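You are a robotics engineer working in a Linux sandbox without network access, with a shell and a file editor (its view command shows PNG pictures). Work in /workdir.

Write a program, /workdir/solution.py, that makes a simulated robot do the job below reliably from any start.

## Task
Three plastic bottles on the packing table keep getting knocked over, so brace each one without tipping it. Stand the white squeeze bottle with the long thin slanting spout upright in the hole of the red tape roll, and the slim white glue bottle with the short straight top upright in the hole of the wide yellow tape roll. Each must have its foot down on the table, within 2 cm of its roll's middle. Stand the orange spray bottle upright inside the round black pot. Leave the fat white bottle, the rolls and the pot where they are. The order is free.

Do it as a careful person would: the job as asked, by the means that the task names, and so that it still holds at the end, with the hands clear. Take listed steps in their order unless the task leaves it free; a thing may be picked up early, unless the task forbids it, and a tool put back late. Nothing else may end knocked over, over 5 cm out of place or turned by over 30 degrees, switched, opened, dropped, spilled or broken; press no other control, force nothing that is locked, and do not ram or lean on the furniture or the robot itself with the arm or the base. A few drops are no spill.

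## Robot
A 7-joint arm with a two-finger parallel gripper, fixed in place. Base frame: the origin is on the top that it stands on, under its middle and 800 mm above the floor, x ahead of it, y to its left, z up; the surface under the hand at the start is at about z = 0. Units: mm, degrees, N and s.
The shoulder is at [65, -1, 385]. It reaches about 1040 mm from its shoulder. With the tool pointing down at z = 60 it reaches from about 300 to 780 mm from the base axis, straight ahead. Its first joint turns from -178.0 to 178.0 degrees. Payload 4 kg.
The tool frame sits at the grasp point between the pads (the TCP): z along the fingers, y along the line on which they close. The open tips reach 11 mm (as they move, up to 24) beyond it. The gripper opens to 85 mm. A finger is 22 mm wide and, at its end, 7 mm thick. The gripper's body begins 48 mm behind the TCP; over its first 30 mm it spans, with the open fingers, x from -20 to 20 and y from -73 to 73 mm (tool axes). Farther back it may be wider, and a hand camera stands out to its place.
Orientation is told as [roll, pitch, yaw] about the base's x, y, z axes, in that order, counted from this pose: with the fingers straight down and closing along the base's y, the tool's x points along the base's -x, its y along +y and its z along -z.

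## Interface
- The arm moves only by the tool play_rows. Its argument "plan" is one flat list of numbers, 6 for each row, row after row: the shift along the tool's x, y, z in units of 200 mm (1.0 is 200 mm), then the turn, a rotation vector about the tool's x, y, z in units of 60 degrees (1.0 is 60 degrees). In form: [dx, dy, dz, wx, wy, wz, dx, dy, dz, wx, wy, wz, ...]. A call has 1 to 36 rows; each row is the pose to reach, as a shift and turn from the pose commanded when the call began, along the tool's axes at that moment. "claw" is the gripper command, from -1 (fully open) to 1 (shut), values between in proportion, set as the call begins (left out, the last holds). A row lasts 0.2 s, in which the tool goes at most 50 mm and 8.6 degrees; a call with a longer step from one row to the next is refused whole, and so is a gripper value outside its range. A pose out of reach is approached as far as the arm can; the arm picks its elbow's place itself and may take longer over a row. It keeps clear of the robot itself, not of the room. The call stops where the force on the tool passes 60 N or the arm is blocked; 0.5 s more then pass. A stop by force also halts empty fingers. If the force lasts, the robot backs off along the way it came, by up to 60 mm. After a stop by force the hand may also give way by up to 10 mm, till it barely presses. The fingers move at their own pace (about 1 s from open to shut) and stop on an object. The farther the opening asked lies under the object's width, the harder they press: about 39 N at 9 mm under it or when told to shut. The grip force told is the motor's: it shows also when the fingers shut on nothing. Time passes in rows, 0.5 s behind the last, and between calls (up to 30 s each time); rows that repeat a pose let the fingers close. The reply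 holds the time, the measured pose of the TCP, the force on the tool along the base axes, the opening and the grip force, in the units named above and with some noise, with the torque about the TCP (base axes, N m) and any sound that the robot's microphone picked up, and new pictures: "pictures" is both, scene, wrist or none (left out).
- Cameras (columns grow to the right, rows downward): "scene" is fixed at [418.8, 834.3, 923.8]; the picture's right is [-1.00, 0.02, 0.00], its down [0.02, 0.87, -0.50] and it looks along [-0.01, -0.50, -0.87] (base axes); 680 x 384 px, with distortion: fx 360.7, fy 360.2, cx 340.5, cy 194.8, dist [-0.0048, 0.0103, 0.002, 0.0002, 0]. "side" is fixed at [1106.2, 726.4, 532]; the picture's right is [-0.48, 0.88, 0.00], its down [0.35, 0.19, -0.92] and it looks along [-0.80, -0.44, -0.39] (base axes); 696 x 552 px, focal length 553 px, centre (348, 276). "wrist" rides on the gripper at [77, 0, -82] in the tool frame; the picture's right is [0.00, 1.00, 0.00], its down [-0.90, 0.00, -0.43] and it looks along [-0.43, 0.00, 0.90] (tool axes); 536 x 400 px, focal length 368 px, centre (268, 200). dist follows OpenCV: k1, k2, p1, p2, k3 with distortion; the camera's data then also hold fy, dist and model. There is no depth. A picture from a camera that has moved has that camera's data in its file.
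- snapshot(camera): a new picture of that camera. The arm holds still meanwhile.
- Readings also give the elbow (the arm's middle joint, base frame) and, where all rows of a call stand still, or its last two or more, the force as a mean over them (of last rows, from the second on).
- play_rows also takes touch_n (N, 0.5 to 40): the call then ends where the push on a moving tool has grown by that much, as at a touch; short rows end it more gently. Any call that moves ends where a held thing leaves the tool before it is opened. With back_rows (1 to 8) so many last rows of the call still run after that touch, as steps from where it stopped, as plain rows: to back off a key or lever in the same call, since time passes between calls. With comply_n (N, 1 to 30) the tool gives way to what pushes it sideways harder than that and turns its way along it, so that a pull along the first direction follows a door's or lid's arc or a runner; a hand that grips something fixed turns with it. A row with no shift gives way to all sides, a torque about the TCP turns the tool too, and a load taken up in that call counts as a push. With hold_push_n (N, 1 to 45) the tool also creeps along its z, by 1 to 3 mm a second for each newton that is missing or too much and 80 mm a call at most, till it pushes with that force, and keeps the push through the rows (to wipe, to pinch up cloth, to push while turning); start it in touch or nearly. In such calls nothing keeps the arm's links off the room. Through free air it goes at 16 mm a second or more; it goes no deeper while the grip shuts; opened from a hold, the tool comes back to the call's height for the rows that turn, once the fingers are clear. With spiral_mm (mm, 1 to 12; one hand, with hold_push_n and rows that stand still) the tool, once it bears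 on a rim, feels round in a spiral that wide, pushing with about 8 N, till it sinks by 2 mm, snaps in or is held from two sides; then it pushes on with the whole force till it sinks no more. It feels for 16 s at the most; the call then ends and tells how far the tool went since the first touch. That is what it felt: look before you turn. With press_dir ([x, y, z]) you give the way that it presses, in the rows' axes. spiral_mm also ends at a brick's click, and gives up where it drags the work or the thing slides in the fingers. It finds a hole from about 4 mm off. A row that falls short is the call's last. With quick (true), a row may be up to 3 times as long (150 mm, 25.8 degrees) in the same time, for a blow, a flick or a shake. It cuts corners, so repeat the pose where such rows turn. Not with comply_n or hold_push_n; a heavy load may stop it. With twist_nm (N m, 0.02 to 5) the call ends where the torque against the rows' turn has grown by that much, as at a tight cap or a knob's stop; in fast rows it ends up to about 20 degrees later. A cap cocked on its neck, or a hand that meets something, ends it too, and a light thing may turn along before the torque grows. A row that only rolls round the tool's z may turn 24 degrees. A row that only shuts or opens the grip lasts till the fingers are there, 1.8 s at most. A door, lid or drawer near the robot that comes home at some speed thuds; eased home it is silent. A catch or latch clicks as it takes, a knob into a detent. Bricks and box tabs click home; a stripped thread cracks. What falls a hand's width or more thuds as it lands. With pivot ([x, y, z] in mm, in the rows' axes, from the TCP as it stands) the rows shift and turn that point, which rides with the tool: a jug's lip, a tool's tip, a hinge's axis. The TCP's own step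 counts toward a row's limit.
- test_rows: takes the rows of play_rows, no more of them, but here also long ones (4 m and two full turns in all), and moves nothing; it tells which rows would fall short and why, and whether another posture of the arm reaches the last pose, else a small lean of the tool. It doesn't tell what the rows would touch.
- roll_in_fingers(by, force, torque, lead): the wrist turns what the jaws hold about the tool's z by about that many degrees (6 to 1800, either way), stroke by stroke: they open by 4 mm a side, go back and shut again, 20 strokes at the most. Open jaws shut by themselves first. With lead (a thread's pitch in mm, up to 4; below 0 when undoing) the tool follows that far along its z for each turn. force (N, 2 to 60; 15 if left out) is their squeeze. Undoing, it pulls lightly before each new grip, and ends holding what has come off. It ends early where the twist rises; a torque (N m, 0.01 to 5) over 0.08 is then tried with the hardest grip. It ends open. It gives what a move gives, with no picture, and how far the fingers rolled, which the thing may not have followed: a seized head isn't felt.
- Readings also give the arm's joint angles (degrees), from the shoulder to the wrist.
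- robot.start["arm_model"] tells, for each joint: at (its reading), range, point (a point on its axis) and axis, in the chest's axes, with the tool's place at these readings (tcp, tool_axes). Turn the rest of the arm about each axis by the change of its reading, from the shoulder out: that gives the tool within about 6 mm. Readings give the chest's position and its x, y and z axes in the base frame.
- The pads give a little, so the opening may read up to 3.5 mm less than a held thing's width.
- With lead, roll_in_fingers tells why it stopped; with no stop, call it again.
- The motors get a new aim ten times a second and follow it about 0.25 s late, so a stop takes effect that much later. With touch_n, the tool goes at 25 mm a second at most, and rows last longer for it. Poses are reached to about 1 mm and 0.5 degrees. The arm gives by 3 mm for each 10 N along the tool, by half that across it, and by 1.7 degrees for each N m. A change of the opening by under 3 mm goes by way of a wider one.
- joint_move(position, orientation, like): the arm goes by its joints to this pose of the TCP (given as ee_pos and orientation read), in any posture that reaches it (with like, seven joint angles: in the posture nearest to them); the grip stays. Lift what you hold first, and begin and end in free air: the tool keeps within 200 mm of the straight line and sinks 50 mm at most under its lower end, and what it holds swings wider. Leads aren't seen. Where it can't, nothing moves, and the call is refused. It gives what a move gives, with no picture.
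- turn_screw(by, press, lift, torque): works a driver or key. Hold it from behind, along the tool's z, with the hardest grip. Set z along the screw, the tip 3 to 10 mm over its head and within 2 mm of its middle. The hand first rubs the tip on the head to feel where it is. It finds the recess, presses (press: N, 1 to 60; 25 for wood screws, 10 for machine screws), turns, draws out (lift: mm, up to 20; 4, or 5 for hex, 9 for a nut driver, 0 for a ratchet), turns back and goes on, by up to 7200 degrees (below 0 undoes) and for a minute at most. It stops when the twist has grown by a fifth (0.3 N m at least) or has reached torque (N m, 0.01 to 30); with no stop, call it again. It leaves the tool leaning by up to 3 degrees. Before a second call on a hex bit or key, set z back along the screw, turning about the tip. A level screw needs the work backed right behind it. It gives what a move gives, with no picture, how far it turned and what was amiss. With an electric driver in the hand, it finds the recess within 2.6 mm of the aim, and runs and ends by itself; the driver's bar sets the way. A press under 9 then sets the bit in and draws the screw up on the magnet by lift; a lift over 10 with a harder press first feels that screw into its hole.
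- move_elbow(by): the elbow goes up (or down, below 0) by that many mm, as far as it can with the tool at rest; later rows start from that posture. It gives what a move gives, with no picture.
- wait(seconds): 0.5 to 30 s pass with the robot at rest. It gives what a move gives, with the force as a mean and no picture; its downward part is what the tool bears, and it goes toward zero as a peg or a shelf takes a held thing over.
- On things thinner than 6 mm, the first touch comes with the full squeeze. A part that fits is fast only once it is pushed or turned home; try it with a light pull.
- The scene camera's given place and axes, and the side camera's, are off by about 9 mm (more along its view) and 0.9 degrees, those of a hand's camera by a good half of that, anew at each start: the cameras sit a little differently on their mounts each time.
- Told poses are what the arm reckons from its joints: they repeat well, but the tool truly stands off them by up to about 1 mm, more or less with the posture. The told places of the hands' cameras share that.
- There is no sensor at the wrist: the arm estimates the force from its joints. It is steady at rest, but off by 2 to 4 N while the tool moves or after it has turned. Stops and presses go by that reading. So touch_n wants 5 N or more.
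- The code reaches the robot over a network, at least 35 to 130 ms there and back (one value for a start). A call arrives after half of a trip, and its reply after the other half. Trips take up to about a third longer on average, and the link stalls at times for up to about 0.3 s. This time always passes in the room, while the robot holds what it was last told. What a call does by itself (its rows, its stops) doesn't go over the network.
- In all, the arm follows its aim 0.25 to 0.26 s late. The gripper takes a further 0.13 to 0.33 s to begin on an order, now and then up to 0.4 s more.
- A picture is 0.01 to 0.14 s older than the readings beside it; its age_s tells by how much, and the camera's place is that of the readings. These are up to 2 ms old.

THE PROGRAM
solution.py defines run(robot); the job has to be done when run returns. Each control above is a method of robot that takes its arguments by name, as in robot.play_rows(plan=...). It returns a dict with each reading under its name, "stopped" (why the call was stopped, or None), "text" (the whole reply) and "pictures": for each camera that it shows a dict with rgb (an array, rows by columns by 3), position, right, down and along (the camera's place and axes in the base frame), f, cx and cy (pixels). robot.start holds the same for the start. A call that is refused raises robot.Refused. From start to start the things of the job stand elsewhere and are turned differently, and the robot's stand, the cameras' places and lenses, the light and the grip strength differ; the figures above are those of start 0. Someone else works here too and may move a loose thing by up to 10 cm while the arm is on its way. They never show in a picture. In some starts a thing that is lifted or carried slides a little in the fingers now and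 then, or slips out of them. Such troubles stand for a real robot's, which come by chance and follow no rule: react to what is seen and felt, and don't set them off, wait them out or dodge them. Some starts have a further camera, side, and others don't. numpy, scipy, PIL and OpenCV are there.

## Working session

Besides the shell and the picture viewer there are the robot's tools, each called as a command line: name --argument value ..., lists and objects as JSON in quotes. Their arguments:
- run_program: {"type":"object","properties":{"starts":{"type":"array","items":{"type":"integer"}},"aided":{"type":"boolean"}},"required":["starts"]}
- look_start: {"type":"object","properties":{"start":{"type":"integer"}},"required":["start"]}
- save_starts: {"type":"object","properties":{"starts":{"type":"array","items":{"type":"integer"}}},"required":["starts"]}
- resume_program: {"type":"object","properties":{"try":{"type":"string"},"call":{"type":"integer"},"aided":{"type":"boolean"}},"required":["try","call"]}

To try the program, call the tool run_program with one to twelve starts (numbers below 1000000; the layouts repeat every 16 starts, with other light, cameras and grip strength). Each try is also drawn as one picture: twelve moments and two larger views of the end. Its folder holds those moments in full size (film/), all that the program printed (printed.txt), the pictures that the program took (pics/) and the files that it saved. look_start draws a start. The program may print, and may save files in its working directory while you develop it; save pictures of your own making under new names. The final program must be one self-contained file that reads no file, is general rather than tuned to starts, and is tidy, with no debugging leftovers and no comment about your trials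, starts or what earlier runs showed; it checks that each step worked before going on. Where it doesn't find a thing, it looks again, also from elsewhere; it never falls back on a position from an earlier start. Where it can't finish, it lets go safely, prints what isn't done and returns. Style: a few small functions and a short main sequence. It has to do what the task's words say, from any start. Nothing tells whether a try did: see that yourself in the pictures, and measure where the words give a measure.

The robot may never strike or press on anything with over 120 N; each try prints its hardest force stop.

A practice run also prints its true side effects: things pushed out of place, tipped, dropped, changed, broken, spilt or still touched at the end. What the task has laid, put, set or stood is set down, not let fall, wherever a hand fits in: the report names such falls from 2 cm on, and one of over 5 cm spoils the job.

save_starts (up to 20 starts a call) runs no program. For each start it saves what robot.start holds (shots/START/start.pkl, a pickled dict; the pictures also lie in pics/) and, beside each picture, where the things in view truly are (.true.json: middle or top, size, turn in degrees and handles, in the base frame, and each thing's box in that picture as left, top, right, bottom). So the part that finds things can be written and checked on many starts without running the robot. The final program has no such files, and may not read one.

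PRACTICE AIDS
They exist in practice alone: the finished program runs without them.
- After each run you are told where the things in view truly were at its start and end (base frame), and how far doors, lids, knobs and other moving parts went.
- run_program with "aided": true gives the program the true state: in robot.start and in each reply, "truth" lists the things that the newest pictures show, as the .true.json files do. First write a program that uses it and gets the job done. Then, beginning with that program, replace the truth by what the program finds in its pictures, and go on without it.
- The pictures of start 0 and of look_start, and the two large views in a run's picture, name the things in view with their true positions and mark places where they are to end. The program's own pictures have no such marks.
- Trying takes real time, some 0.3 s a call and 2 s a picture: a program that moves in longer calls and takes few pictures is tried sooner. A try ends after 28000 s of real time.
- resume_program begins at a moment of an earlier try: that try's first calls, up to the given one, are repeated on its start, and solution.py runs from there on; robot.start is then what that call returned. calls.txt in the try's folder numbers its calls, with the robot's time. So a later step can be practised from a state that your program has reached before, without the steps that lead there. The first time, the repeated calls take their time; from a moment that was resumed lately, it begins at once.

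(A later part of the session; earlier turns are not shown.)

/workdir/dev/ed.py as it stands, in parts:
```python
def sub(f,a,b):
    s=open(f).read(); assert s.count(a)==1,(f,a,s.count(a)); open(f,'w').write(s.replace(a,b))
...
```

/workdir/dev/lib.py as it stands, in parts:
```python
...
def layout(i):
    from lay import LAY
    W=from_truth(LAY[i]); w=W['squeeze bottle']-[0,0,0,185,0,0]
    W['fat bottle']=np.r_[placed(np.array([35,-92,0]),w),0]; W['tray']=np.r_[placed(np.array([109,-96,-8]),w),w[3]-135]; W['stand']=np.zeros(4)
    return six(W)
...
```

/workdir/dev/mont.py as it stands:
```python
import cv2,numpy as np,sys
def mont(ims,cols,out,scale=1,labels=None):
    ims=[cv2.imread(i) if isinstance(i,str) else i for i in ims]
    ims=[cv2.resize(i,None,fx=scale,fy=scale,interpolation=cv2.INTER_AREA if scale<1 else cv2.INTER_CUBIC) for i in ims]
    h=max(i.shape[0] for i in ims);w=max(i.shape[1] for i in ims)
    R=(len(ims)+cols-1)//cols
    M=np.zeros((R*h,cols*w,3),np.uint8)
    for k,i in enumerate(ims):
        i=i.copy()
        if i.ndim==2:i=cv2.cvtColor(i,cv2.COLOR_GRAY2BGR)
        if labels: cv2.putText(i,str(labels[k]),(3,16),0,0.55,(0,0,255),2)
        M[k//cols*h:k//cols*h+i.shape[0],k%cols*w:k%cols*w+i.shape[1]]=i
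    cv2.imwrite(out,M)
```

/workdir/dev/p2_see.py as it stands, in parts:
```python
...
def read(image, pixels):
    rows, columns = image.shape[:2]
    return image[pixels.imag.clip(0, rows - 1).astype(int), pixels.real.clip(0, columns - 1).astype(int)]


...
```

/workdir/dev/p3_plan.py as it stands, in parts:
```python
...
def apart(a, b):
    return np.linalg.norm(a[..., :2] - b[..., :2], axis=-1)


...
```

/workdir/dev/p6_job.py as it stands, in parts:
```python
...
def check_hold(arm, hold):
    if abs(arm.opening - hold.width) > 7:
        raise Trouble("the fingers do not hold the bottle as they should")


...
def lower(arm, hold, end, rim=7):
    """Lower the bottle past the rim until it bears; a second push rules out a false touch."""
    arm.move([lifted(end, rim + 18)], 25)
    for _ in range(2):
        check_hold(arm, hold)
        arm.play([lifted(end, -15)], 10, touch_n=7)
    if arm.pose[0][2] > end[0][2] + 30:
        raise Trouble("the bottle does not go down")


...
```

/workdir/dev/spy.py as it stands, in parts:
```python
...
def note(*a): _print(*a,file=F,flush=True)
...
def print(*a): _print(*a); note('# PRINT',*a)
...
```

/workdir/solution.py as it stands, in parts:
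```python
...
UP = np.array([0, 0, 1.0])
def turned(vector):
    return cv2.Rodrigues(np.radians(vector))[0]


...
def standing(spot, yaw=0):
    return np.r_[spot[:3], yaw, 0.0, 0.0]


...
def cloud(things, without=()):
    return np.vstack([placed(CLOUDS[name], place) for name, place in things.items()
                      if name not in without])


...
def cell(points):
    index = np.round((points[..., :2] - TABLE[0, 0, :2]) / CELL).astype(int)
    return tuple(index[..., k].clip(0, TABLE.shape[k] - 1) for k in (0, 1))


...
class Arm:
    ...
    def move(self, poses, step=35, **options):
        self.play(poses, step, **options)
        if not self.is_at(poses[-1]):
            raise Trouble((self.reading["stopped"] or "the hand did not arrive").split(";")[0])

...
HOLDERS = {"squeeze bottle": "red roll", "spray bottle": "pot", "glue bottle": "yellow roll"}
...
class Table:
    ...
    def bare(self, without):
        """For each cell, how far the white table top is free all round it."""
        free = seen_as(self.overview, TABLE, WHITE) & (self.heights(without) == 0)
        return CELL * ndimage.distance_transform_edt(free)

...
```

```bash
cd /workdir/dev; cat J.sh; grep -n "DROP\|^#" ../runs/020_start64/full.txt | sed -n '/DROP/,$p' | cut -c1-260
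```

```text
awk -v a=$2 -v b=$3 '$1>=a && $1<=b && ($2=="play"||$2=="join"||$2=="move"||$2=="REFUSED")' ../runs/$1/full.txt | sed -E 's/\.[0-9]//g; s/,//g; s/stopped in //' | cut -c1-125
113:# DROP
119:# weighed pot [(71, [197, 247, 0, 4, 0, 0]), (71, [197, 247, 0, -7, 0, 0]), (24, [48, 154, 0, -4, 0, 0])] 0.0s
120:# inspect pot (True, [array([197.3, 247.2,   0. ,   7.6,   0. ,   0. ])]) 0.3s
125:# weighed spray bottle [(8, [556, 118, 0, 60, 0, 0]), (8, [552, 103, 0, 240, 0, 0]), (8, [554, 115, 0, 60, 0, 0])] 0.0s
130:# weighed spray bottle [(51, [630, 155, 26, 208, 92, 90]), (51, [629, 154, 32, 208, 95, 90]), (44, [626, 152, 48, 208, 105, 102])] 0.0s
131:# inspect spray bottle (True, [array([630.1, 154. ,  30.2, 208. ,  93. ,  86.1])]) 65.3s
136:# weighed glue bottle [(69, [767, 198, 0, 6, 0, 0]), (69, [767, 198, 0, 4, 0, 0]), (23, [612, 140, 0, -4, 0, 0])] 0.0s
137:# inspect glue bottle (True, [array([766.7, 198. ,   0. ,   9.8,   0. ,   0. ])]) 0.3s
138:# plan_righting spray bottle ((30, 0, 85, 81, 105), [604, 140, 29, -152, 12, 6], [594, 101, 29, -92, 12, 6]) 13.6s
142:# still_there spray bottle True 0.0s
143:# reach_for spray bottle None 0.1s
158:# weighed pot [(71, [197, 247, 0, 12, 0, 0]), (71, [197, 247, 0, 0, 0, 0]), (25, [42, 154, 0, 4, 0, 0])] 0.0s
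159:# inspect pot (True, [array([197.4, 247.1,   0. ,  11.5,   0. ,   0. ])]) 0.3s
164:# weighed spray bottle [(12, [591, 50, 0, 144, 0, 0]), (12, [591, 48, 0, 324, 0, 0]), (12, [590, 48, 0, 312, 0, 0])] 0.0s
169:# weighed spray bottle [(52, [595, 132, 30, 268, 93, 90]), (51, [594, 131, 32, 268, 95, 90]), (43, [598, 133, 16, 266, 85, 102])] 0.0s
170:# inspect spray bottle (True, [array([596.2, 133.1,  27.8, 267.5,  91.3,  93. ])]) 60.9s
176:# weighed coder [(34, [382, 140, 0, 276, 0, 0]), (27, [370, 133, 0, 268, 0, 0]), (26, [371, 261, 0, 92, 0, 0])] 0.0s
177:# inspect coder (True, [array([382.6, 141.4,   0. , 276.2,   0. ,   0. ])]) 2.2s
178:# plan_righting spray bottle ((148, 16, 36, 27, 74), [589, -19, 40, -93, -17, 3], [692, 13, 152, -60, 74, 0]) 6.4s
183:# still_there spray bottle True 0.0s
184:# reach_for spray bottle None 0.1s
205:# weighed pot [(71, [197, 247, 0, 7, 0, 0]), (71, [197, 247, 0, -4, 0, 0]), (25, [42, 154, 0, -4, 0, 0])] 0.0s
206:# inspect pot (True, [array([197.2, 247.2,   0. ,   5.8,   0. ,   0. ])]) 0.2s
211:# weighed spray bottle [(56, [702, -5, 0, 24, 0, 0]), (56, [702, -5, 0, 24, 0, 0]), (54, [701, -6, 0, 24, 0, 0])] 0.0s
212:# inspect spray bottle (True, [array([701.7,  -6.1,   0. ,  24.5,   0. ,   0. ])]) 1.7s
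213:# plan_grasp spray bottle [Hold(height=208, depth=6, opening=85, width=23, tilt=30, lift=42, sag=18), np.float64(23.455658194222476), np.float64(132.97352835485208)] 1.1s
217:# still_there spray bottle True 0.0s
218:# reach_for spray bottle None 0.1s
233:# weighed pot [(61, [197, 247, 0, 6, 0, 0]), (59, [197, 247, 0, -4, 0, 0]), (25, [45, 154, 0, 4, 0, 0])] 0.0s
234:# inspect pot (True, [array([197.2, 247.6,   0. ,   6.2,   0. ,   0. ])]) 0.2s
239:# weighed spray bottle [(51, [197, 244, 4, 132, 0, 0]), (48, [196, 247, 4, 132, 0, 0]), (48, [196, 247, 4, 132, 0, 0])] 0.0s
240:# inspect spray bottle (True, [array([195.7, 247.6,   4. , 133.4,   0. ,   0. ])]) 1.7s
241:# PRINT braced True
```

View /workdir/runs/020_start64/film.png

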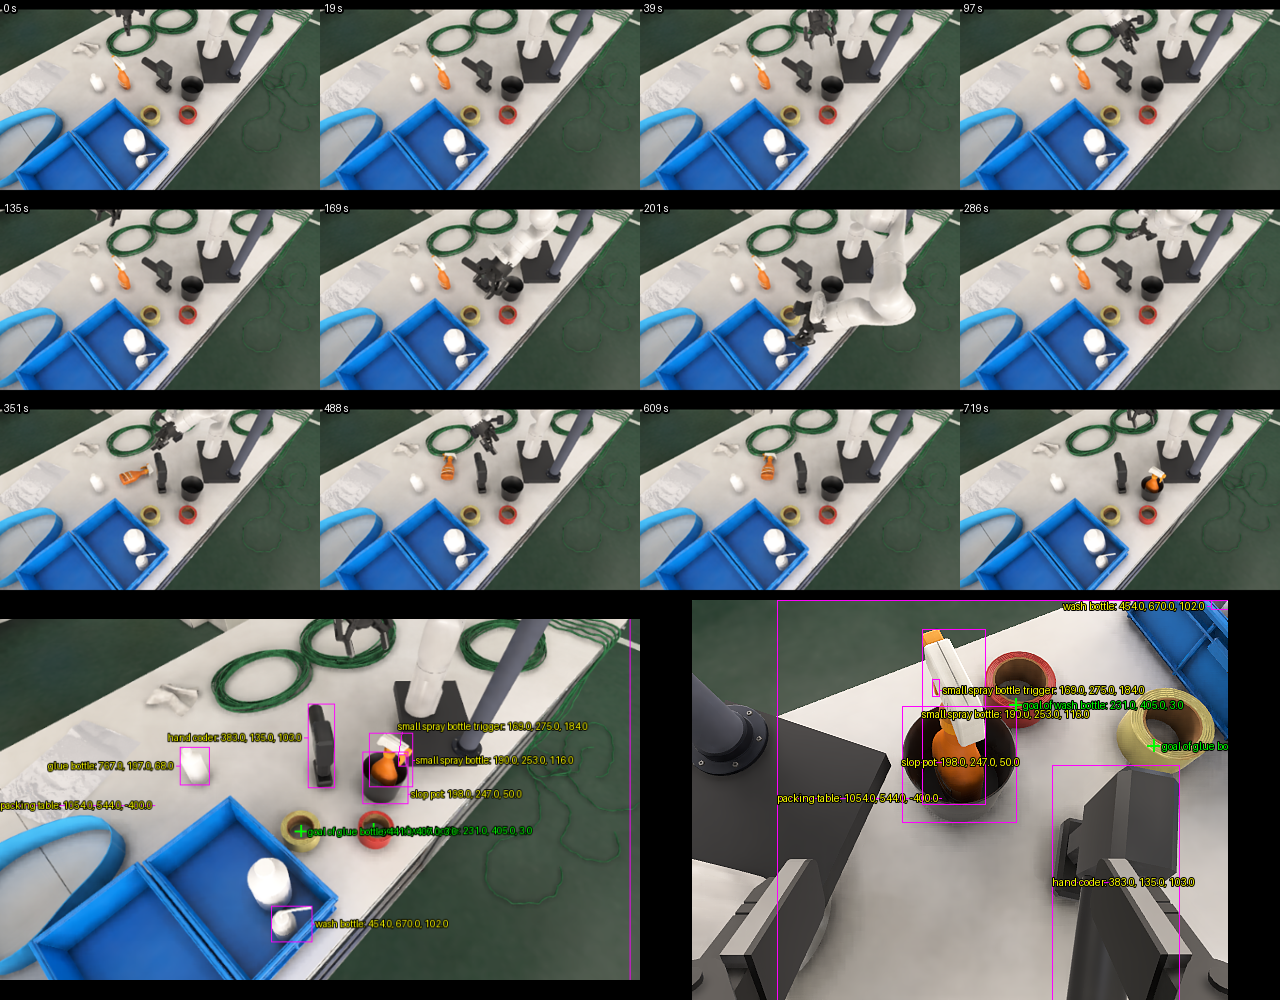

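```bash
cd /workdir/dev; cat drop.py; cat ev.py; cat ed.py; ls ../runs | tr '\n' ' '; df -h /workdir | tail -1
```

```text
# ---- practice only: let one bottle fall on its holder's rim once, to test the recovery
_move=Arm.move; _transfer=transfer; NOW=[None]; DONE=[]
def transfer(arm,table,name):
    NOW[0]=name; _transfer(arm,table,name)
def move(self,poses,step=35,**o):
    h=int(self.robot.start['pictures']['wrist']['rgb'].astype(int).sum())
    if np.ndim(step) and not DONE and NOW[0]==list(HOLDERS)[h%3]:
        k=max(i for i,p in enumerate(poses) if apart(p[0],poses[-1][0])>(70 if NOW[0][:2]=='sp' else 58))
        _move(self,poses[:k+1],step[:k+1]); DONE.append(1)
        d=poses[k][0]-poses[-1][0]; p=poses[-1][0]+d/np.linalg.norm(d[:2])*(75 if NOW[0][:2]=='sp' else 62); p[2]=poses[k][0][2]
        self.play([(p,poses[k][1])],20); self.grip(85); note('# DROP',NOW[0],p)
        raise Trouble('test drop')
    _move(self,poses,step,**o)
Arm.move=move
import sys,re
# compact event list of a run
for run in sys.argv[1:]:
    print('==',run); t=0; last=None; tr=''; seen=set(); val=''
    for l in open(run+'/full.txt'):
        w=l.split()
        if len(w)>2 and w[1] in('play','join'): t=w[2]; n=w[0]
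        if 'snap' in l and '[(' in l: tr=l[l.index('[('):].strip().replace('.0','')
        if 'snap' in l: pic=w[2]
        if l.startswith('# weighed'): val=' '.join(re.findall(r'\((-?\d+),',l))
        o=None
        if l.startswith('# survey'): o='surveyed'
        if l.startswith('# DROP') or l.startswith('# park') or l.startswith('# PRINT'): o=l[2:70].strip()
        if l.startswith('# plan_righting'): o='plan '+re.sub(r'array|\w+=|[ \d.]+s$',"",l.strip()[16:]).replace('  ',' ')[:140]
        if 'held thing' in l and w[0]!='#': o='SLIP '+l[l.index('['):l.index(']')+1]
        if 'REFUSED' in l: o='REFUSED '+w[2]
        if 'still_there' in l and 'False' in l: o='not there'
        m=re.match(r'# inspect (sq|sp|gl)\w+ bottle \((\w+), \[(?:array\(\[(.*?)\])?',l)
        if m:
            p=[round(float(x)) for x in m[3].split(',')] if m[3] else None
            if not p or p[4]: o=f'{m[1]} {p} v {val} pic {pic} {tr}'
            key=(m[1],tr,bool(p)); tr=''
            if o and key in seen: o=None
            seen.add(key)
        if o and o!=last: print(' ',t,n,o); last=o
def sub(f,a,b):
    s=open(f).read(); assert s.count(a)==1,(f,a,s.count(a)); open(f,'w').write(s.replace(a,b))
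def between(f,a,b,new):
    s=open(f).read(); i=s.index(a); j=s.index(b,i+1) if b else len(s); open(f,'w').write(s[:i]+new+s[j:])
002_start0 004_start0 004_start1 004_start3 005_start3 006_start0 007_start0 007_start1 007_start2 007_start3 007_start4 007_start5 008_start0 008_start1 008_start10 008_start12 008_start13 008_start14 008_start15 008_start5 008_start6 008_start8 008_start9 009_start0 009_start1 009_start11 009_start12 009_start14 009_start2 009_start3 009_start4 009_start5 009_start7 009_start8 009_start9 010_start100 010_start101 010_start102 010_start110 011_start16 011_start17 011_start18 011_start19 011_start22 011_start23 011_start27 011_start28 012_start25 012_start32 012_start33 012_start34 012_start35 012_start36 012_start37 012_start38 012_start39 012_start42 012_start44 012_start46 013_start25 013_start32 013_start34 013_start35 013_start36 013_start37 013_start38 013_start44 013_start46 014_start200 014_start201 014_start202 014_start203 014_start204 014_start205 014_start206 014_start207 014_start208 014_start209 014_start210 014_start211 015_start211 016_start48 016_start49 016_start50 016_start51 016_start55 016_start58 016_start60 016_start62 017_start48 017_start50 017_start60 017_start64 017_start65 017_start66 017_start67 017_start69 017_start71 017_start74 017_start77 018_start48 018_start50 018_start60 018_start64 018_start65 018_start66 018_start67 018_start74 018_start77 019_start67 020_start48 020_start50 020_start60 020_start64 020_start67 020_start74 /dev/vda        252G  8.7G   73G  11% /
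```

```bash
cd /workdir/runs; grep -l "still_there.*False" */full.txt; grep -c "still_there" */full.txt | awk -F: '{s+=$2} END {print s}'; ls 014_start200; cat 014_start205/printed.txt; cat ../dev/lib.py
```

```text
010_start101/full.txt
011_start16/full.txt
011_start22/full.txt
011_start27/full.txt
013_start36/full.txt
013_start46/full.txt
314
calls.txt
film
film.png
full.txt
log.pkl
pics
printed.txt
solution.py
spray bottle: stopped in row 7: the held thing left the tool
spray bottle: stopped in row 7: the held thing left the tool
spray bottle: stopped in row 20: the held thing left the tool
import sys,time,pickle,glob
from mont import mont
for f in sorted(glob.glob('/workdir/dev/p[0-9]_*.py')): exec(compile(open(f).read(),f,'exec'))
NM={'wash':'squeeze bottle','glue':'glue bottle','spray':'spray bottle','red':'red roll','yellow':'yellow roll','pot':'pot','coder':'coder','fat':'fat bottle','tray':'tray'}
def tpose(r): return np.array(r["ee_pos"]), Rotation.from_euler("xyz", r["orientation"], degrees=True).as_matrix() @ np.diag([-1.,1,-1])
def oldlog(run):
    L=pickle.load(open(run,'rb')); mount=np.zeros(6); out=[]
    for l in L:
        if 'W' in l:
            v=View(l['pictures']['wrist'],tpose(l['now']),l['now']['gripper_width'],mount); v.tag=l['tag']
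            v.T={NM[k]:np.r_[p,y] for k,(p,y) in l['W'].items()}; v.T['coder'][3]+=90; v.T['stand']=np.zeros(4)
            if not out or v.tag!='survey' or np.linalg.norm(out[-1].tool[0]-v.tool[0])>5: out.append(v)
    return out
def draw(v,things,k=1,pads=False):
    im=cv2.resize(v.picture['rgb'][...,::-1],None,fx=k,fy=k,interpolation=cv2.INTER_CUBIC)
    P=[v.visible_outline(n,p,relief(cloud(things,[n])))[0] for n,p in things.items() if n!='stand']
    if pads: P.append(v.outline(v.on_tool(PADS),2)[0])
    for u in v.project(np.vstack(P)):
        if abs(u)<3000: cv2.circle(im,(int(u.real*k),int(u.imag*k)),1 if k>1 else 0,(255,0,255) if read(v.usable,np.array([u]))[0] else (0,255,0),-1)
    return im
TN={'wash bottle':'squeeze bottle','glue bottle':'glue bottle','small spray bottle':'spray bottle','tape roll':'red roll','roll of packing tape':'yellow roll','slop pot':'pot','hand coder':'coder','alcohol bottle':'fat bottle','sorting tray':'tray'}
def six(W): return {k:np.r_[v,0,0][:6] for k,v in W.items()}
def from_truth(T):
    W={}
    for n,t in T.items():
        if n in TN and 'centre' in t:
            k=TN[n]; y=t['yaw']+{'sq':180,'sp':180,'co':90}.get(k[:2],0)
            W[k]=np.r_[placed(np.array([-{'sq':20,'sp':8.5}.get(k[:2],0),0,0]),np.r_[t['centre'][:2],t['foot_top_z'][0],y,0,0]),y,0,0]
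    return W
def layout(i):
    from lay import LAY
    W=from_truth(LAY[i]); w=W['squeeze bottle']-[0,0,0,185,0,0]
    W['fat bottle']=np.r_[placed(np.array([35,-92,0]),w),0]; W['tray']=np.r_[placed(np.array([109,-96,-8]),w),w[3]-135]; W['stand']=np.zeros(4)
    return six(W)
def newlog(run,tags=None,ix=None):
    mount=np.zeros(6); out=[]
    for i,l in enumerate(pickle.load(open(run+'/log.pkl','rb'))):
        if ix is not None and i not in ix: continue
        if tags and l['tag'] not in tags: continue
        v=View(l['pic'],tpose(l['now']),l['now']['gripper_width'],mount); v.tag=l['tag']; v.T=l.get('W'); v.raw=l.get('raw'); out.append(v)
    return out
import os
WI=float(os.environ.get("WI",1000))
GL=float(os.environ.get("GL",0.2))
PAL=np.zeros((256,3),np.uint8); PAL[[3,128,1,2,4,8,16,32,64]]=[(150,150,150),(255,0,255),(255,255,255),(40,40,40),(0,0,255),(0,140,255),(0,255,255),(255,0,0),(0,140,0)]

import re
np.set_printoptions(suppress=True,precision=1,linewidth=200)
def surveyed(run,ix):
    V=newlog(run,ix=ix); W,m=eval(re.search(r'# survey  (.*\)) ',open(run+'/full.txt').read())[1]); V[0].mount[:]=m
    T=Table(None); T.things=six(W); return V,T
def testset(k):
    S=pickle.load(open('/workdir/dev/sets/%d.pkl'%k,'rb')); m=np.array(S['m'],float)
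    mk=lambda L:[View(l['pic'],tpose(l['now']),l['now']['gripper_width'],m) for l in L]
    T=Table(None); T.things=six(S['W']); T.overview=mk(S['sweep']); C={n:mk(L) for n,L in S['close'].items()}
    for n,p in layout(k%16).items(): T.things.setdefault(n,p)
    return T,C
def coloured_spots(V,n,S): return S[seen_as(V,S[:,None]+square(48,12)+45*UP,COLOURS.get(n,WHITE)).any(1)]
def final_state(run,upto=None):
    """things as last inspected, and the views of the last bottle inspection"""
    txt=open(run+'/full.txt').read().split('\n'); W={}; snaps=[]; last={}
    for l in txt:
        w=l.split()
        if upto and w and w[0].isdigit() and int(w[0])>upto: break
        if len(w)>2 and w[1]=='snap': snaps.append(int(w[2]))
        m=re.match(r'# inspect ([a-z ]+) \((\w+), \[(?:array\(\[(.*?)\])?',l)
        if m:
            if m[3]: W[m[1]]=np.array([float(x) for x in m[3].split(',')])
            last[m[1]]=snaps[-4:]; snaps=[]
    V,T=surveyed(run,None); T.things.update(W); T.overview=V[:9]; T.close_ups={n:[V[i] for i in ix] for n,ix in last.items()}
    return T
```

```bash
cd /workdir/runs; for r in 010_start101 011_start16 011_start22 011_start27 013_start36 013_start46; do echo == $r; grep -n "still_there.*False\|DROP\|held thing" $r/full.txt | cut -c1-80 | head -6; done
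```

```text
== 010_start101
122:86 play 402.8 [346.9, 478.2, 248.1] [84.4, 45.4, 0.3, 125.7, -60.1, -62.0, 8
162:# still_there squeeze bottle False 0.0s
183:# still_there squeeze bottle False 0.0s
206:# still_there squeeze bottle False 0.0s
227:# still_there squeeze bottle False 0.0s
250:# still_there squeeze bottle False 0.0s
== 011_start16
345:# DROP squeeze bottle [318.  491.1 285.5] 342.50104512771685
584:462 play 1909.8 [340.4, 314.7, 276.5] [69.4, 28.1, 0.6, 104.0, 33.6, 60.4, -
665:# DROP glue bottle [568.7 114.2 164.5] 237.27327887938515
888:# still_there glue bottle False 0.0s
986:# still_there glue bottle False 0.0s
1101:# still_there glue bottle False 0.0s
== 011_start22
145:# DROP squeeze bottle [335.3 604.7 315.5] 120.8782775560638
230:# DROP spray bottle [195.4 403.9 346.2] 14.255722648209506
315:# still_there spray bottle False 0.0s
345:# still_there spray bottle False 0.0s
377:# still_there spray bottle False 0.0s
454:# still_there spray bottle False 0.0s
== 011_start27
149:# DROP squeeze bottle [372.3 583.8 316.1] 322.9374218435642
284:# DROP spray bottle [193.5 434.3 346.2] 206.4404087419421
310:# still_there spray bottle False 0.0s
419:# DROP glue bottle [735.8 125.1 164.5] 8.326160971992843
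== 013_start36
175:# DROP spray bottle [ 65.1 344.6 346.2]
343:# still_there spray bottle False 0.0s
401:# still_there spray bottle False 0.0s
457:# still_there spray bottle False 0.0s
== 013_start46
156:# DROP spray bottle [463.6  10.  345.5]
201:# still_there spray bottle False 0.0s
302:212 play 1119.4 [641.4, -233.7, 359.0] [-12.3, 27.2, 8.4, 87.6, 7.3, 36.9, -
305:# PRINT spray bottle: stopped in row 9: the held thing left the tool
```

```bash
cd /workdir/dev; export OMP_NUM_THREADS=1 OPENBLAS_NUM_THREADS=1; cat > t40.py <<'E'
from lib import *
L={i:layout(i) for i in range(16)}
n=0
for run in sorted(glob.glob('../runs/0[12]*')):
    try: txt=open(run+'/full.txt').read()
    except: continue
    k=int(run.split('start')[1])%16; touched=set(); out=[]; n+=1
    for l in txt.split('\n'):
        m=re.match(r'# reach_for ([a-z ]+) None',l)
        if m: touched.add(m[1])
        m=re.match(r'# inspect ([a-z ]+) \((\w+), \[(?:array\(\[(.*?)\])?',l)
        if m and m[3] and m[1] not in touched and m[1] in L[k] and m[1] not in('tray',):
            p=np.array([float(x) for x in m[3].split(',')]); d=apart(p,L[k][m[1]])
            if d>15: out.append((m[1],round(d),len(touched)))
    if out: print(run,sorted(set(out)))
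print(n)
E
python t40.py
```

```text
../runs/010_start101 [('pot', 27, 2), ('pot', 28, 3), ('red roll', 16, 1), ('red roll', 17, 1)]
../runs/011_start18 [('yellow roll', 191, 2), ('yellow roll', 191, 3), ('yellow roll', 192, 3), ('yellow roll', 193, 3)]
../runs/011_start19 [('pot', 48, 2), ('pot', 48, 3), ('red roll', 29, 1), ('red roll', 29, 3)]
../runs/011_start28 [('glue bottle', 38, 2), ('pot', 42, 1), ('pot', 42, 2), ('pot', 42, 3)]
../runs/013_start35 [('red roll', 57, 3), ('yellow roll', 32, 2), ('yellow roll', 41, 2), ('yellow roll', 41, 3)]
../runs/013_start37 [('red roll', 61, 1), ('red roll', 61, 3), ('red roll', 62, 1)]
../runs/013_start44 [('yellow roll', 49, 2), ('yellow roll', 49, 3), ('yellow roll', 50, 2), ('yellow roll', 50, 3)]
../runs/013_start46 [('pot', 19, 2), ('pot', 19, 3), ('yellow roll', 16, 2), ('yellow roll', 16, 3), ('yellow roll', 17, 3)]
../runs/016_start48 [('fat bottle', 27, 1)]
../runs/016_start49 [('fat bottle', 27, 1)]
../runs/016_start55 [('fat bottle', 21, 1)]
../runs/016_start58 [('fat bottle', 19, 1), ('fat bottle', 20, 1)]
../runs/016_start60 [('fat bottle', 25, 1)]
../runs/017_start48 [('coder', 38, 1), ('fat bottle', 18, 1)]
../runs/017_start50 [('fat bottle', 60, 1)]
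../runs/017_start60 [('fat bottle', 24, 1), ('fat bottle', 62, 1)]
../runs/017_start64 [('coder', 25, 1), ('coder', 29, 1)]
../runs/017_start66 [('yellow roll', 42, 1)]
../runs/017_start77 [('yellow roll', 24, 1)]
../runs/018_start48 [('fat bottle', 26, 1)]
../runs/018_start60 [('fat bottle', 23, 1)]
../runs/018_start64 [('coder', 19, 1)]
../runs/018_start66 [('yellow roll', 53, 1)]
../runs/018_start67 [('pot', 114, 1), ('pot', 115, 1)]
../runs/020_start48 [('fat bottle', 18, 1), ('fat bottle', 20, 1)]
../runs/020_start60 [('fat bottle', 25, 1), ('fat bottle', 29, 1)]
../runs/020_start64 [('coder', 22, 1)]
79
```

```bash
cd /workdir/dev; export OMP_NUM_THREADS=1 OPENBLAS_NUM_THREADS=1; cat > moved.py <<'E'

# ---- practice only: aim at where the holder is not, as if it had been moved after the last look
import os
START=int(os.getcwd().split('start')[-1]) if 'start' in os.getcwd() else 5
_transfer=transfer; ONCE=set(); RNG=np.random.default_rng(START)
def transfer(arm,table,name):
    if name not in ONCE:
        ONCE.add(name); h=HOLDERS[name]; others=cloud(table.things,[h]); d=(25,45,65,85)[(START+len(ONCE))%4]
        for _ in range(99):
            p=table.things[h]+standing(d*turned(RNG.uniform(0,360)*UP)[:,0])
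            if apart(others,p).min()>75 and table.bare(h)[cell(p)]>0 or _>60 and apart(others,p).min()>75: break
        table.things[h]=p; note('# DROP moved',h,d,p)
    _transfer(arm,table,name)
CAP=2000
E
cat p[1-9]_*.py spy.py moved.py > ../solution.py; timeout 500 python mock.py 5 2>&1 | tail -5
```

```text
mock end 636 [(1, 0), (1, 0), (0, 0)]
```

run_program --starts '[80,81,82,83]' --aided true

```text
start 80: the program ran to its end; ended at 2011 s after 453 calls; force stops 0; side effects: none; picture: runs/021_start80/film.png
truly, at the start (base frame, mm): wash bottle middle [454.0, 670.0, 102.0], turned 5.0 degrees; packing table middle [1053.0, 545.0, -400.0], turned -135.0 degrees; glue bottle middle [767.0, 197.0, 68.0], turned 61.0 degrees; small spray bottle middle [612.0, 169.0, 112.0], turned 133.0 degrees; small spray bottle trigger middle [633.0, 147.0, 180.0], turned to -0.0 degrees (shut 0.0, open 20.0); hand coder middle [404.0, 148.0, 103.0], turned -135.0 degrees; coiled green belt middle [594.0, -269.0, 10.0], turned -135.0 degrees
truly, at the end (base frame, mm): wash bottle middle [232.0, 403.0, 94.0], turned 139.0 degrees; packing table middle [1053.0, 545.0, -400.0], turned -135.0 degrees; glue bottle middle [441.0, 407.0, 68.0], turned 170.0 degrees; small spray bottle middle [208.0, 246.0, 116.0], turned 160.0 degrees; small spray bottle trigger middle [237.0, 235.0, 184.0], turned to -0.0 degrees (shut 0.0, open 20.0); hand coder middle [398.0, 157.0, 103.0], turned -132.0 degrees; slop pot middle [198.0, 247.0, 50.0], turned -120.0 degrees; roll of packing tape middle [441.0, 407.0, 25.0], turned -135.0 degrees; tape roll middle [217.0, 417.0, 24.0], turned -162.0 degrees
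truly, parts that move: small spray bottle trigger turns from 0 (shut) to 20 (open) degrees: -0 at the start, -0 to -0 on the way, -0 at the end
squeeze bottle: the fingers do not hold the bottle as they should
squeeze bottle: stopped in row 8: the held thing left the tool
squeeze bottle: stopped in row 10: the held thing left the tool
spray bottle: stopped in row 8: the held thing left the tool
glue bottle: stopped in row 17: the held thing left the tool
glue bottle: stopped in row 9: the held thing left the tool
CAP

start 81: the program ran to its end; ended at 1266 s after 341 calls; force stops 0; side effects: none; picture: runs/021_start81/film.png
truly, at the start (base frame, mm): wash bottle middle [454.0, 812.0, 102.0], turned 5.0 degrees; packing table middle [1053.0, 686.0, -400.0], turned -135.0 degrees; glue bottle middle [774.0, 79.0, 68.0], turned 125.0 degrees; small spray bottle middle [747.0, 372.0, 112.0], turned 159.0 degrees; slop pot top [199.0, 286.0, 4.0], turned -98.0 degrees; hand coder middle [404.0, 289.0, 103.0], turned -135.0 degrees; tape roll middle [279.0, 646.0, 24.0], turned -135.0 degrees; slop pot middle [199.0, 286.0, 50.0], turned -98.0 degrees; roll of packing tape middle [462.0, 384.0, 25.0], turned -135.0 degrees; alcohol bottle middle [509.0, 721.0, 103.0], turned -135.0 degrees
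truly, at the end (base frame, mm): wash bottle middle [259.0, 645.0, 94.0], turned 1.0 degrees; packing table middle [1053.0, 686.0, -400.0], turned -135.0 degrees; glue bottle middle [461.0, 383.0, 68.0], turned -170.0 degrees; small spray bottle middle [207.0, 285.0, 116.0], turned 173.0 degrees; small spray bottle trigger middle [238.0, 281.0, 184.0], turned to -0.0 degrees (shut 0.0, open 20.0); hand coder middle [404.0, 289.0, 103.0], turned -135.0 degrees; slop pot middle [199.0, 286.0, 50.0], turned -98.0 degrees; roll of packing tape middle [462.0, 384.0, 25.0], turned -135.0 degrees; tape roll middle [279.0, 646.0, 24.0], turned -135.0 degrees
truly, parts that move: small spray bottle trigger turns from 0 (shut) to 20 (open) degrees: -0 at the start, -0 to -0 on the way, -0 at the end
squeeze bottle: the bottle does not go down
spray bottle: the bottle does not go down
glue bottle: the bottle does not go down

start 82: the program ran to its end; ended at 2006 s after 444 calls; force stops 0; side effects: none; picture: runs/021_start82/film.png
truly, at the start (base frame, mm): wash bottle middle [524.0, 670.0, 102.0], turned 5.0 degrees; packing table middle [1124.0, 545.0, -400.0], turned -135.0 degrees; glue bottle middle [630.0, 55.0, 68.0], turned 156.0 degrees; small spray bottle middle [920.0, 243.0, 112.0], turned 101.0 degrees; slop pot top [252.0, 444.0, 4.0], turned -79.0 degrees; hand coder middle [474.0, 148.0, 103.0], turned -135.0 degrees; slop pot middle [252.0, 444.0, 50.0], turned -79.0 degrees; tape roll middle [556.0, 254.0, 24.0], turned -135.0 degrees; alcohol bottle middle [580.0, 580.0, 103.0], turned -135.0 degrees
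truly, at the end (base frame, mm): wash bottle middle [557.0, 270.0, 94.0], turned -97.0 degrees; packing table middle [1124.0, 545.0, -400.0], turned -135.0 degrees; glue bottle middle [629.0, 54.0, 68.0], turned 156.0 degrees; small spray bottle middle [251.0, 452.0, 116.0], turned -95.0 degrees; hand coder middle [473.0, 148.0, 103.0], turned -134.0 degrees; coiled green belt middle [665.0, -269.0, 10.0], turned -135.0 degrees
truly, parts that move: small spray bottle trigger turns from 0 (shut) to 20 (open) degrees: -0 at the start, -0 to -0 on the way, -0 at the end
squeeze bottle: the hand did not arrive
squeeze bottle: stopped in row 8: the held thing left the tool
spray bottle: stopped in row 8: the held thing left the tool
spray bottle: the fingers do not hold the bottle as they should
CAP

start 83: the program ran to its end; ended at 1249 s after 335 calls; force stops 0; side effects: none; picture: runs/021_start83/film.png
truly, at the start (base frame, mm): wash bottle middle [489.0, 705.0, 102.0], turned 5.0 degrees; packing table middle [1089.0, 580.0, -400.0], turned -135.0 degrees; glue bottle middle [958.0, 80.0, 68.0], turned -149.0 degrees; small spray bottle middle [891.0, 454.0, 112.0], turned 143.0 degrees; hand coder middle [439.0, 183.0, 103.0], turned -135.0 degrees; roll of packing tape middle [445.0, 318.0, 25.0], turned -135.0 degrees; slop pot middle [242.0, 211.0, 50.0], turned -116.0 degrees; alcohol bottle middle [544.0, 615.0, 103.0], turned -135.0 degrees
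truly, at the end (base frame, mm): wash bottle middle [300.0, 525.0, 94.0], turned 141.0 degrees; packing table middle [1089.0, 580.0, -400.0], turned -135.0 degrees; glue bottle middle [447.0, 319.0, 68.0], turned 124.0 degrees; small spray bottle middle [251.0, 210.0, 116.0], turned 157.0 degrees; small spray bottle trigger middle [280.0, 199.0, 184.0], turned to -0.0 degrees (shut 0.0, open 20.0); hand coder middle [439.0, 183.0, 103.0], turned -135.0 degrees; slop pot middle [242.0, 212.0, 50.0], turned -116.0 degrees; roll of packing tape middle [445.0, 318.0, 25.0], turned -135.0 degrees; tape roll middle [285.0, 540.0, 24.0], turned -135.0 degrees
truly, parts that move: small spray bottle trigger turns from 0 (shut) to 20 (open) degrees: -0 at the start, -0 to -0 on the way, -0 at the end
squeeze bottle: the bottle does not go down
spray bottle: the bottle does not go down
glue bottle: the bottle does not go down
```

```bash
cd /workdir/dev; python ev.py ../runs/021_start80 ../runs/021_start82
```

```text
== ../runs/021_start80
  291.4 69 surveyed
  355.2 81 DROP moved red roll 45 [246.1 447.    0.   -4.1   0.    0. ]
  412.5 102 park squeeze bottle None 0.8s
  415.2 104 PRINT squeeze bottle: the fingers do not hold the bottle as they sho
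  545.6 132 SLIP [566.9, 69.5, 293.6]
  549.1 134 PRINT squeeze bottle: stopped in row 8: the held thing left the tool
  720.5 160 sq [527, 122, 28, 189, 89, 302] v 46 33 32 pic 50 [('wash', [432, 125, 20], -81, 90)]
  720.5 160 sq [527, 122, 28, 189, 89, 302] v 46 33 32 pic 50 
  812.0 171 plan squeeze bottle ((146, 17, 22, 5, 82), [382, 91, 46, -172, -6, -28], [535, 308, 148, -29, 82, 0])
  839.6 178 SLIP [382.2, 91.1, 200.9]
  842.9 180 PRINT squeeze bottle: stopped in row 10: the held thing left the too
  963.1 203 REFUSED joint_move
  1101.8 238 DROP moved pot 65 [223.5 187.3   0.   -3.8   0.    0. ]
  1115.0 245 SLIP [562.4, 145.5, 255.4]
  1119.6 247 PRINT spray bottle: stopped in row 8: the held thing left the tool
  1307.5 296 DROP moved yellow roll 85 [364.4 369.3   0.   -0.3   0.    0. ]
  1324.7 303 SLIP [544.9, 280.0, 165.8]
  1328.3 305 PRINT glue bottle: stopped in row 17: the held thing left the tool
  1419.9 328 SLIP [531.2, 317.2, 165.4]
  1423.4 330 PRINT glue bottle: stopped in row 9: the held thing left the tool
  1577.1 356 gl [667, 274, 34, 25, 92, 198] v 67 67 67 pic 108 [('glue', [727, 302, 29], 115, 91)]
  1577.1 356 gl [667, 274, 34, 25, 92, 198] v 67 67 67 pic 108 
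  1628.5 361 plan glue bottle ((50, 8, 78, 59, 105), [711, 294, 40, 25, 13, 8], [560, 178, 40, 85, 13, 8])
  1739.2 390 gl [555, 130, 33, 85, 92, 91] v 65 64 62 pic 117 [('glue', [561, 196, 29], 175, 91)]
  1800.7 395 plan glue bottle ((50, 8, 78, 59, 66), [560, 183, 38, 85, -26, 1], [649, 243, 53, 83, 66, 0])
  2011.0 453 PRINT CAP
== ../runs/021_start82
  284.7 67 surveyed
  345.4 79 DROP moved red roll 85 [607.9 185.9   0.    0.8   0.    0. ]
  383.4 93 park squeeze bottle None 0.6s
  386.1 95 PRINT squeeze bottle: the hand did not arrive
  459.7 108 sq [555, 277, 52, 277, 66, 194] v 46 40 39 pic 37 [('wash', [562, 197, 104], -46, 71)]
  543.4 118 plan squeeze bottle ((123, 14, 48, 31, 82), [570, 169, 115, -85, 16, -6], [640, 160, 125, -46, 82, 0])
  746.5 167 SLIP [591.6, 212.0, 249.7]
  750.0 169 PRINT squeeze bottle: stopped in row 8: the held thing left the tool
  902.7 192 sq [695, 195, 28, 299, 86, 58] v 54 53 53 pic 63 [('wash', [757, 123, 20], -150, 90)]
  902.7 192 sq [695, 195, 28, 299, 86, 58] v 54 53 53 pic 63 
  998.8 205 plan squeeze bottle ((123, 14, 48, 31, 58), [753, 80, 47, -59, -28, 28], [743, 109, 130, -52, 58, 0])
  1127.2 238 sq [724, -6, 28, 111, 88, 63] v 57 57 57 pic 76 [('wash', [674, 75, 20], 20, 90)]
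  1181.5 242 plan squeeze bottle ((123, 14, 48, 31, 58), [679, 116, 44, 111, -30, 3], [746, 139, 130, 72, 58, 0])
  1411.9 302 DROP moved pot 25 [226.4 445.5   0.  -14.2   0.    0. ]
  1436.4 309 SLIP [867.6, 204.7, 257.3]
  1441.1 311 PRINT spray bottle: stopped in row 8: the held thing left the tool
  1523.2 333 SLIP [247.9, 441.3, 347.2]
  1527.8 336 PRINT spray bottle: the fingers do not hold the bottle as they shoul
  1636.3 359 sp [355, 311, 10, 314, 22, 89] v 43 37 34 pic 108 [('smal', [390, 287, 112], -137, 22)]
  1636.3 359 sp [355, 311, 10, 314, 22, 89] v 43 37 34 pic 108 
  1694.0 365 plan spray bottle ((148, 16, 36, 27, 74), [385, 280, 157, -47, 52, 0], [385, 305, 152, -19, 74, 0])
  2005.5 444 PRINT CAP
```

```bash
cd /workdir/dev; bash J.sh 021_start82 79 97; grep "plan_grasp" ../runs/021_start82/full.txt | cut -c1-220; echo; bash J.sh 021_start82 205 228; echo;  bash J.sh 021_start80 82 106
```

```text
79 play 345 [379 598 370] [76 35 -0 81 52 46 -84] [0 -1 -3] 85 0 
81 play 351 [447 556 369] [70 34 1 81 50 44 -83] [1 -4 -2] 85 0 
82 join 362 [571 581 369] [69 63 -2 42 -108 -76 78] [1 -2 -1] 85 0 
83 play 363 [446 671 370] [79 63 -5 42 -105 -77 78] [0 -3 -4] 85 0 
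84 play 365 [447 671 172] [80 79 -3 43 -102 -71 61] [0 -2 -3] 48 0 
86 play 367 [530 671 139] [74 86 -1 32 -102 -66 67] [0 -3 -2] 48 0 
87 play 368 [529 671 139] [74 86 -1 32 -102 -66 67] [-0 -2 -3] 30 33 
88 play 374 [600 195 248] [53 58 7 81 -119 -76 42] [-0 -1 -3] 5 32 
89 play 376 [606 193 217] [52 61 7 80 -117 -74 38] [2 -5 28] 5 32 
90 play 378 [604 233 243] [57 61 9 81 -114 -75 40] [0 -2 -3] 5 32 
91 play 380 [605 232 218] [57 63 9 80 -113 -74 38] [-0 1 -0] 5 32 row 4: the force on the tool changed by as much as was aske
92 play 381 [605 233 218] [57 63 9 80 -113 -74 38] [-0 -0 -0] 48 0 
93 play 383 [604 233 184] [57 67 8 79 -113 -73 35] [1 1 3] 48 0 
94 play 384 [604 233 184] [57 67 8 79 -113 -73 35] [1 0 3] 48 0 
95 play 386 [545 295 212] [63 66 5 75 -118 -82 38] [1 1 -0] 48 0 
96 play 387 [545 295 369] [64 50 6 75 -118 -89 52] [0 2 0] 48 0 
97 join 395 [486 47 369] [-19 9 3 122 -61 50 113] [0 0 -0] 48 0 
# plan_grasp squeeze bottle [Hold(height=125, depth=14, opening=48, width=31, tilt=67, lift=95, sag=55), np.float64(0.2679752049168016), np.float64(-53.25492799033249)] 3.2s
# plan_grasp squeeze bottle [Hold(height=125, depth=14, opening=48, width=31, tilt=67, lift=95, sag=55), np.float64(-46.15718331189633), np.float64(-45.04447745516821)] 1.9s
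# plan_grasp squeeze bottle [Hold(height=125, depth=14, opening=48, width=31, tilt=55, lift=95, sag=55), np.float64(12.160277614839542), np.float64(-45.04343654601094)] 1.2s
# plan_grasp spray bottle [Hold(height=208, depth=6, opening=85, width=23, tilt=66, lift=42, sag=18), np.float64(-28.66737138601631), np.float64(105.51720689302556)] 0.4s
# plan_grasp spray bottle [Hold(height=208, depth=6, opening=85, width=23, tilt=42, lift=42, sag=18), np.float64(-15.360343690338302), np.float64(21.68057592149249)] 0.8s
# plan_grasp spray bottle [Hold(height=208, depth=6, opening=85, width=23, tilt=30, lift=42, sag=18), np.float64(72.48262379973346), np.float64(84.62488644878202)] 1.1s

205 play 998 [471 595 369] [73 53 2 45 44 75 -87] [-0 -2 -0] 84 0 
207 play 1024 [497 575 369] [70 53 2 45 43 74 -87] [0 -1 -0] 84 0 
208 join 1029 [743 25 369] [-14 57 -1 32 -37 92 -38] [0 -0 -1] 84 0 
209 play 1031 [743 24 117] [-15 71 -3 48 -38 68 -19] [0 -0 0] 48 0 
211 play 1033 [753 77 46] [-10 78 -3 46 -39 62 -20] [1 -2 -2] 48 0 
212 play 1035 [753 78 46] [-10 78 -4 46 -39 61 -20] [1 -2 -1] 30 34 
213 play 1037 [787 96 162] [5 61 10 53 -31 54 -40] [0 -1 -1] 29 33 
214 play 1039 [788 93 178] [27 60 32 61 -16 44 -62] [-1 -0 -2] 29 33 
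215 move 1041 [788 93 177] [21 58 16 61 3 43 -73] [-0 -0 -1] 29 34 
216 play 1043 [758 100 167] [45 68 40 67 16 41 -96] [0 -1 -2] 29 34 
217 move 1045 [758 99 166] [30 63 8 67 54 52 -117] [-0 -1 -2] 29 34 
218 play 1046 [742 109 168] [37 66 14 68 58 56 -123] [0 -2 -3] 29 33 
219 play 1047 [743 110 154] [38 68 14 68 58 55 -124] [1 -2 -2] 29 34 
220 play 1049 [743 109 129] [37 70 13 67 59 55 -127] [-0 1 -1] 29 33 row 4: the force on the tool changed by as much as was a
221 play 1050 [742 109 129] [37 71 13 67 59 55 -127] [-0 -1 -1] 29 33 row 2: the force on the tool changed by as much as was 
222 play 1051 [742 109 129] [37 70 13 67 59 54 -127] [-1 -0 0] 48 0 
223 play 1053 [695 169 177] [44 65 12 70 56 61 -126] [-2 0 0] 48 0 
224 play 1055 [695 167 369] [42 48 9 66 53 73 -108] [0 0 0] 48 0 
225 join 1067 [483 83 369] [-20 15 -1 113 -53 60 117] [-2 -0 0] 48 0 
226 play 1068 [483 83 369] [-20 16 -1 113 -53 60 118] [-2 -2 -0] 85 0 
228 join 1081 [392 274 369] [68 15 -1 113 54 61 -118] [-1 -1 -0] 85 0 

83 play 361 [395 524 368] [70 24 0 99 58 30 -83] [-0 1 -4] 85 0 
84 join 370 [560 546 370] [68 60 -3 48 -107 -80 73] [0 1 -3] 85 0 
85 play 373 [378 669 371] [84 60 -6 48 -105 -81 72] [0 2 -1] 85 0 
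86 play 374 [376 668 173] [85 76 -4 50 -102 -75 56] [-1 1 -5] 48 0 
88 play 377 [459 671 138] [79 82 -1 42 -101 -69 59] [-0 1 -3] 48 0 
89 play 379 [459 671 138] [79 82 -1 42 -101 -69 59] [-1 1 -3] 30 24 
90 play 386 [257 440 248] [-1 96 -93 88 33 65 75] [-1 1 -5] 5 23 
91 play 387 [257 440 197] [-1 101 -91 86 36 65 78] [-1 0 -5] 5 22 
92 play 390 [375 385 264] [-18 99 -95 91 33 59 72] [-1 0 -4] 5 22 
93 move 393 [375 385 264] [-12 71 -55 91 -20 55 118] [-1 0 -5] 5 22 
94 play 397 [501 270 415] [-37 60 -64 93 -33 56 111] [-0 1 -6] 5 22 
95 move 399 [500 270 415] [-12 42 -14 94 -66 83 134] [-0 0 -5] 5 22 
96 play 402 [583 106 430] [-29 42 -9 99 -77 85 140] [-2 1 -5] 5 22 
97 play 403 [597 46 427] [-35 43 -8 100 -81 86 143] [-3 1 -6] 5 23 
98 play 406 [597 45 189] [-34 72 -6 94 -80 82 166] [-1 0 -5] 5 22 
99 play 407 [598 45 171] [-34 75 -6 93 -80 82 167] [1 -1 1] 5 22 row 3: the force on the tool changed by as much as was aske
100 play 408 [598 45 171] [-34 75 -6 93 -80 82 167] [-1 1 1] 5 22 row 2: the force on the tool changed by as much as was aske
101 play 410 [597 45 171] [-34 75 -6 93 -80 82 167] [-0 0 -1] 48 0 
102 play 412 [597 45 136] [-34 79 -6 89 -79 82 169] [-0 1 -0] 48 0 
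103 play 413 [597 45 136] [-34 79 -6 89 -79 82 169] [0 0 -0] 48 0 
104 play 415 [559 -36 140] [-41 79 -1 87 -72 89 166] [-0 0 0] 48 0 
105 play 417 [561 -36 370] [-42 50 -3 97 -73 93 148] [-0 0 -0] 48 0 
106 join 420 [301 272 369] [9 10 -2 121 -50 64 125] [-1 0 -0] 48 0 
```

View /workdir/runs/021_start82/film.png

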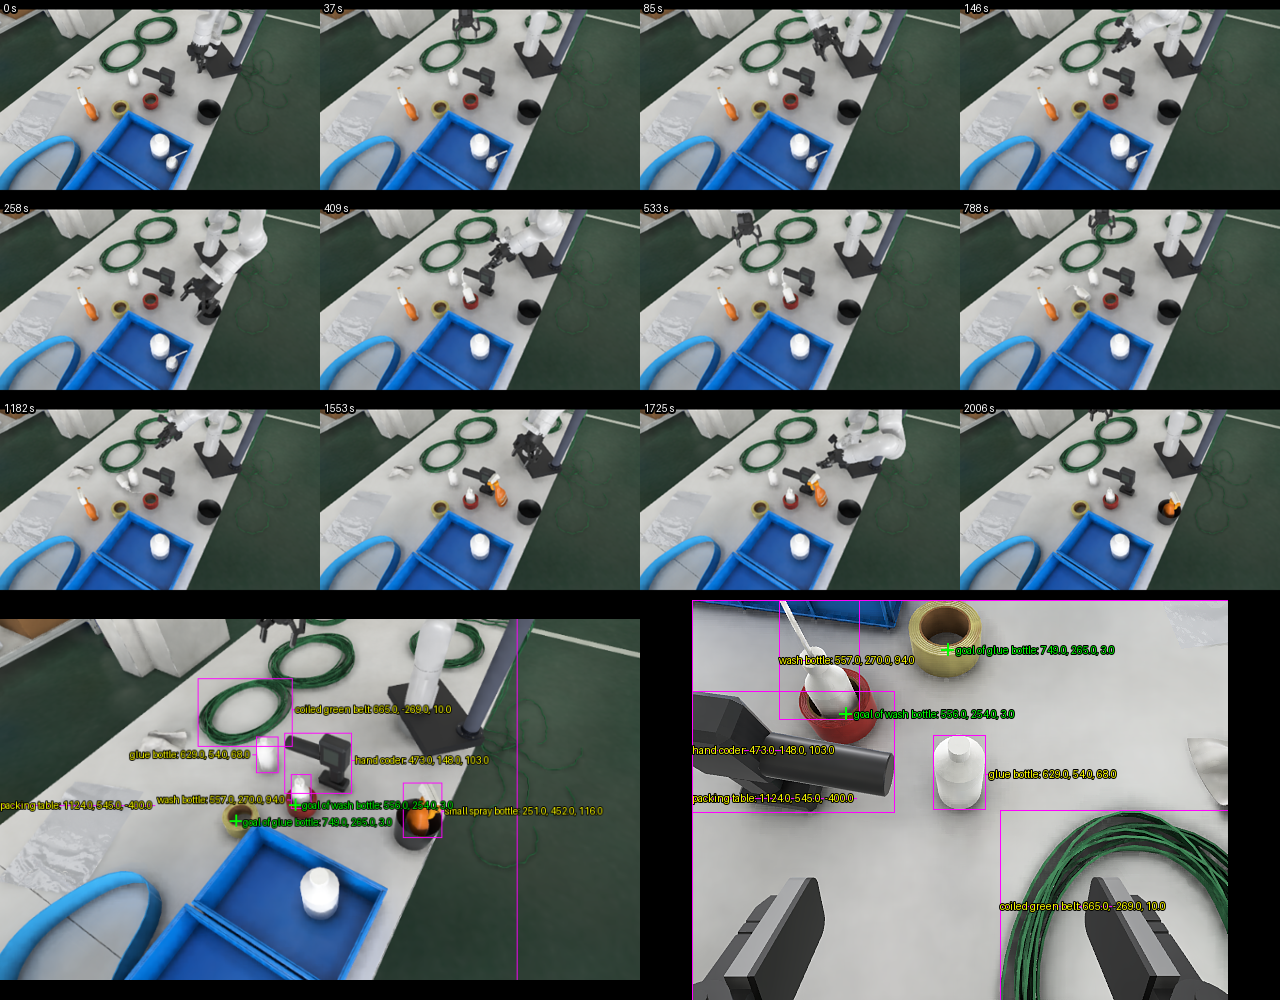

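```bash
cd /workdir/dev; export OMP_NUM_THREADS=1 OPENBLAS_NUM_THREADS=1; python - <<'E'
from ed import *
sub('p6_job.py','''false touch."""
    arm.move(''','''false touch."""
    check_hold(arm, hold)
    arm.move(''')
E
cat p[1-9]_*.py > ../solution.py; cd ..; python - <<'E'
import ast,re,collections
s=open('solution.py').read(); t=ast.parse(s)
names=collections.Counter(re.findall(r'[A-Za-z_]\w*',s))
defs=set()
for n in ast.walk(t):
    if isinstance(n,(ast.FunctionDef,ast.ClassDef)): defs.add(n.name)
    if isinstance(n,ast.Name) and isinstance(n.ctx,ast.Store): defs.add(n.id)
    if isinstance(n,ast.alias): defs.add(n.asname or n.name)
loads={n.id for n in ast.walk(t) if isinstance(n,ast.Name) and isinstance(n.ctx,ast.Load)}|{n.attr for n in ast.walk(t) if isinstance(n,ast.Attribute)}
print('unused',defs-loads)
for f in ast.walk(t):
    if isinstance(f,ast.FunctionDef):
        L={n.id for n in ast.walk(f) if isinstance(n,ast.Name) and isinstance(n.ctx,ast.Load)}
        S={n.id for n in ast.walk(f) if isinstance(n,ast.Name) and isinstance(n.ctx,ast.Store)}|{a.arg for a in f.args.args}
        if S-L-{'_'}: print(f.name,S-L)
print(max(map(len,s.split('\n'))),len(s.split('\n')),sorted([(f.end_lineno-f.lineno,f.name) for f in ast.walk(t) if isinstance(f,ast.FunctionDef)])[-6:])
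print(repr(s[-100:]))
E
cd dev; timeout 500 python mock.py 5 sag 2>&1 | tail -5
```

```text
unused {'_', 'run', '__init__'}
120 1134 [(17, 'gripping'), (17, 'plan_tug'), (18, 'inspect'), (20, 'refine'), (21, 'plan_parking'), (23, 'plan_route')]
'  for name in undone:\n        print(f"Not done: the {name} does not stand in the {HOLDERS[name]}.")\n'
squeeze bottle: the fingers do not hold the bottle as they should
mock end 681 [(0, 0), (0, 0), (0, 0)]
```

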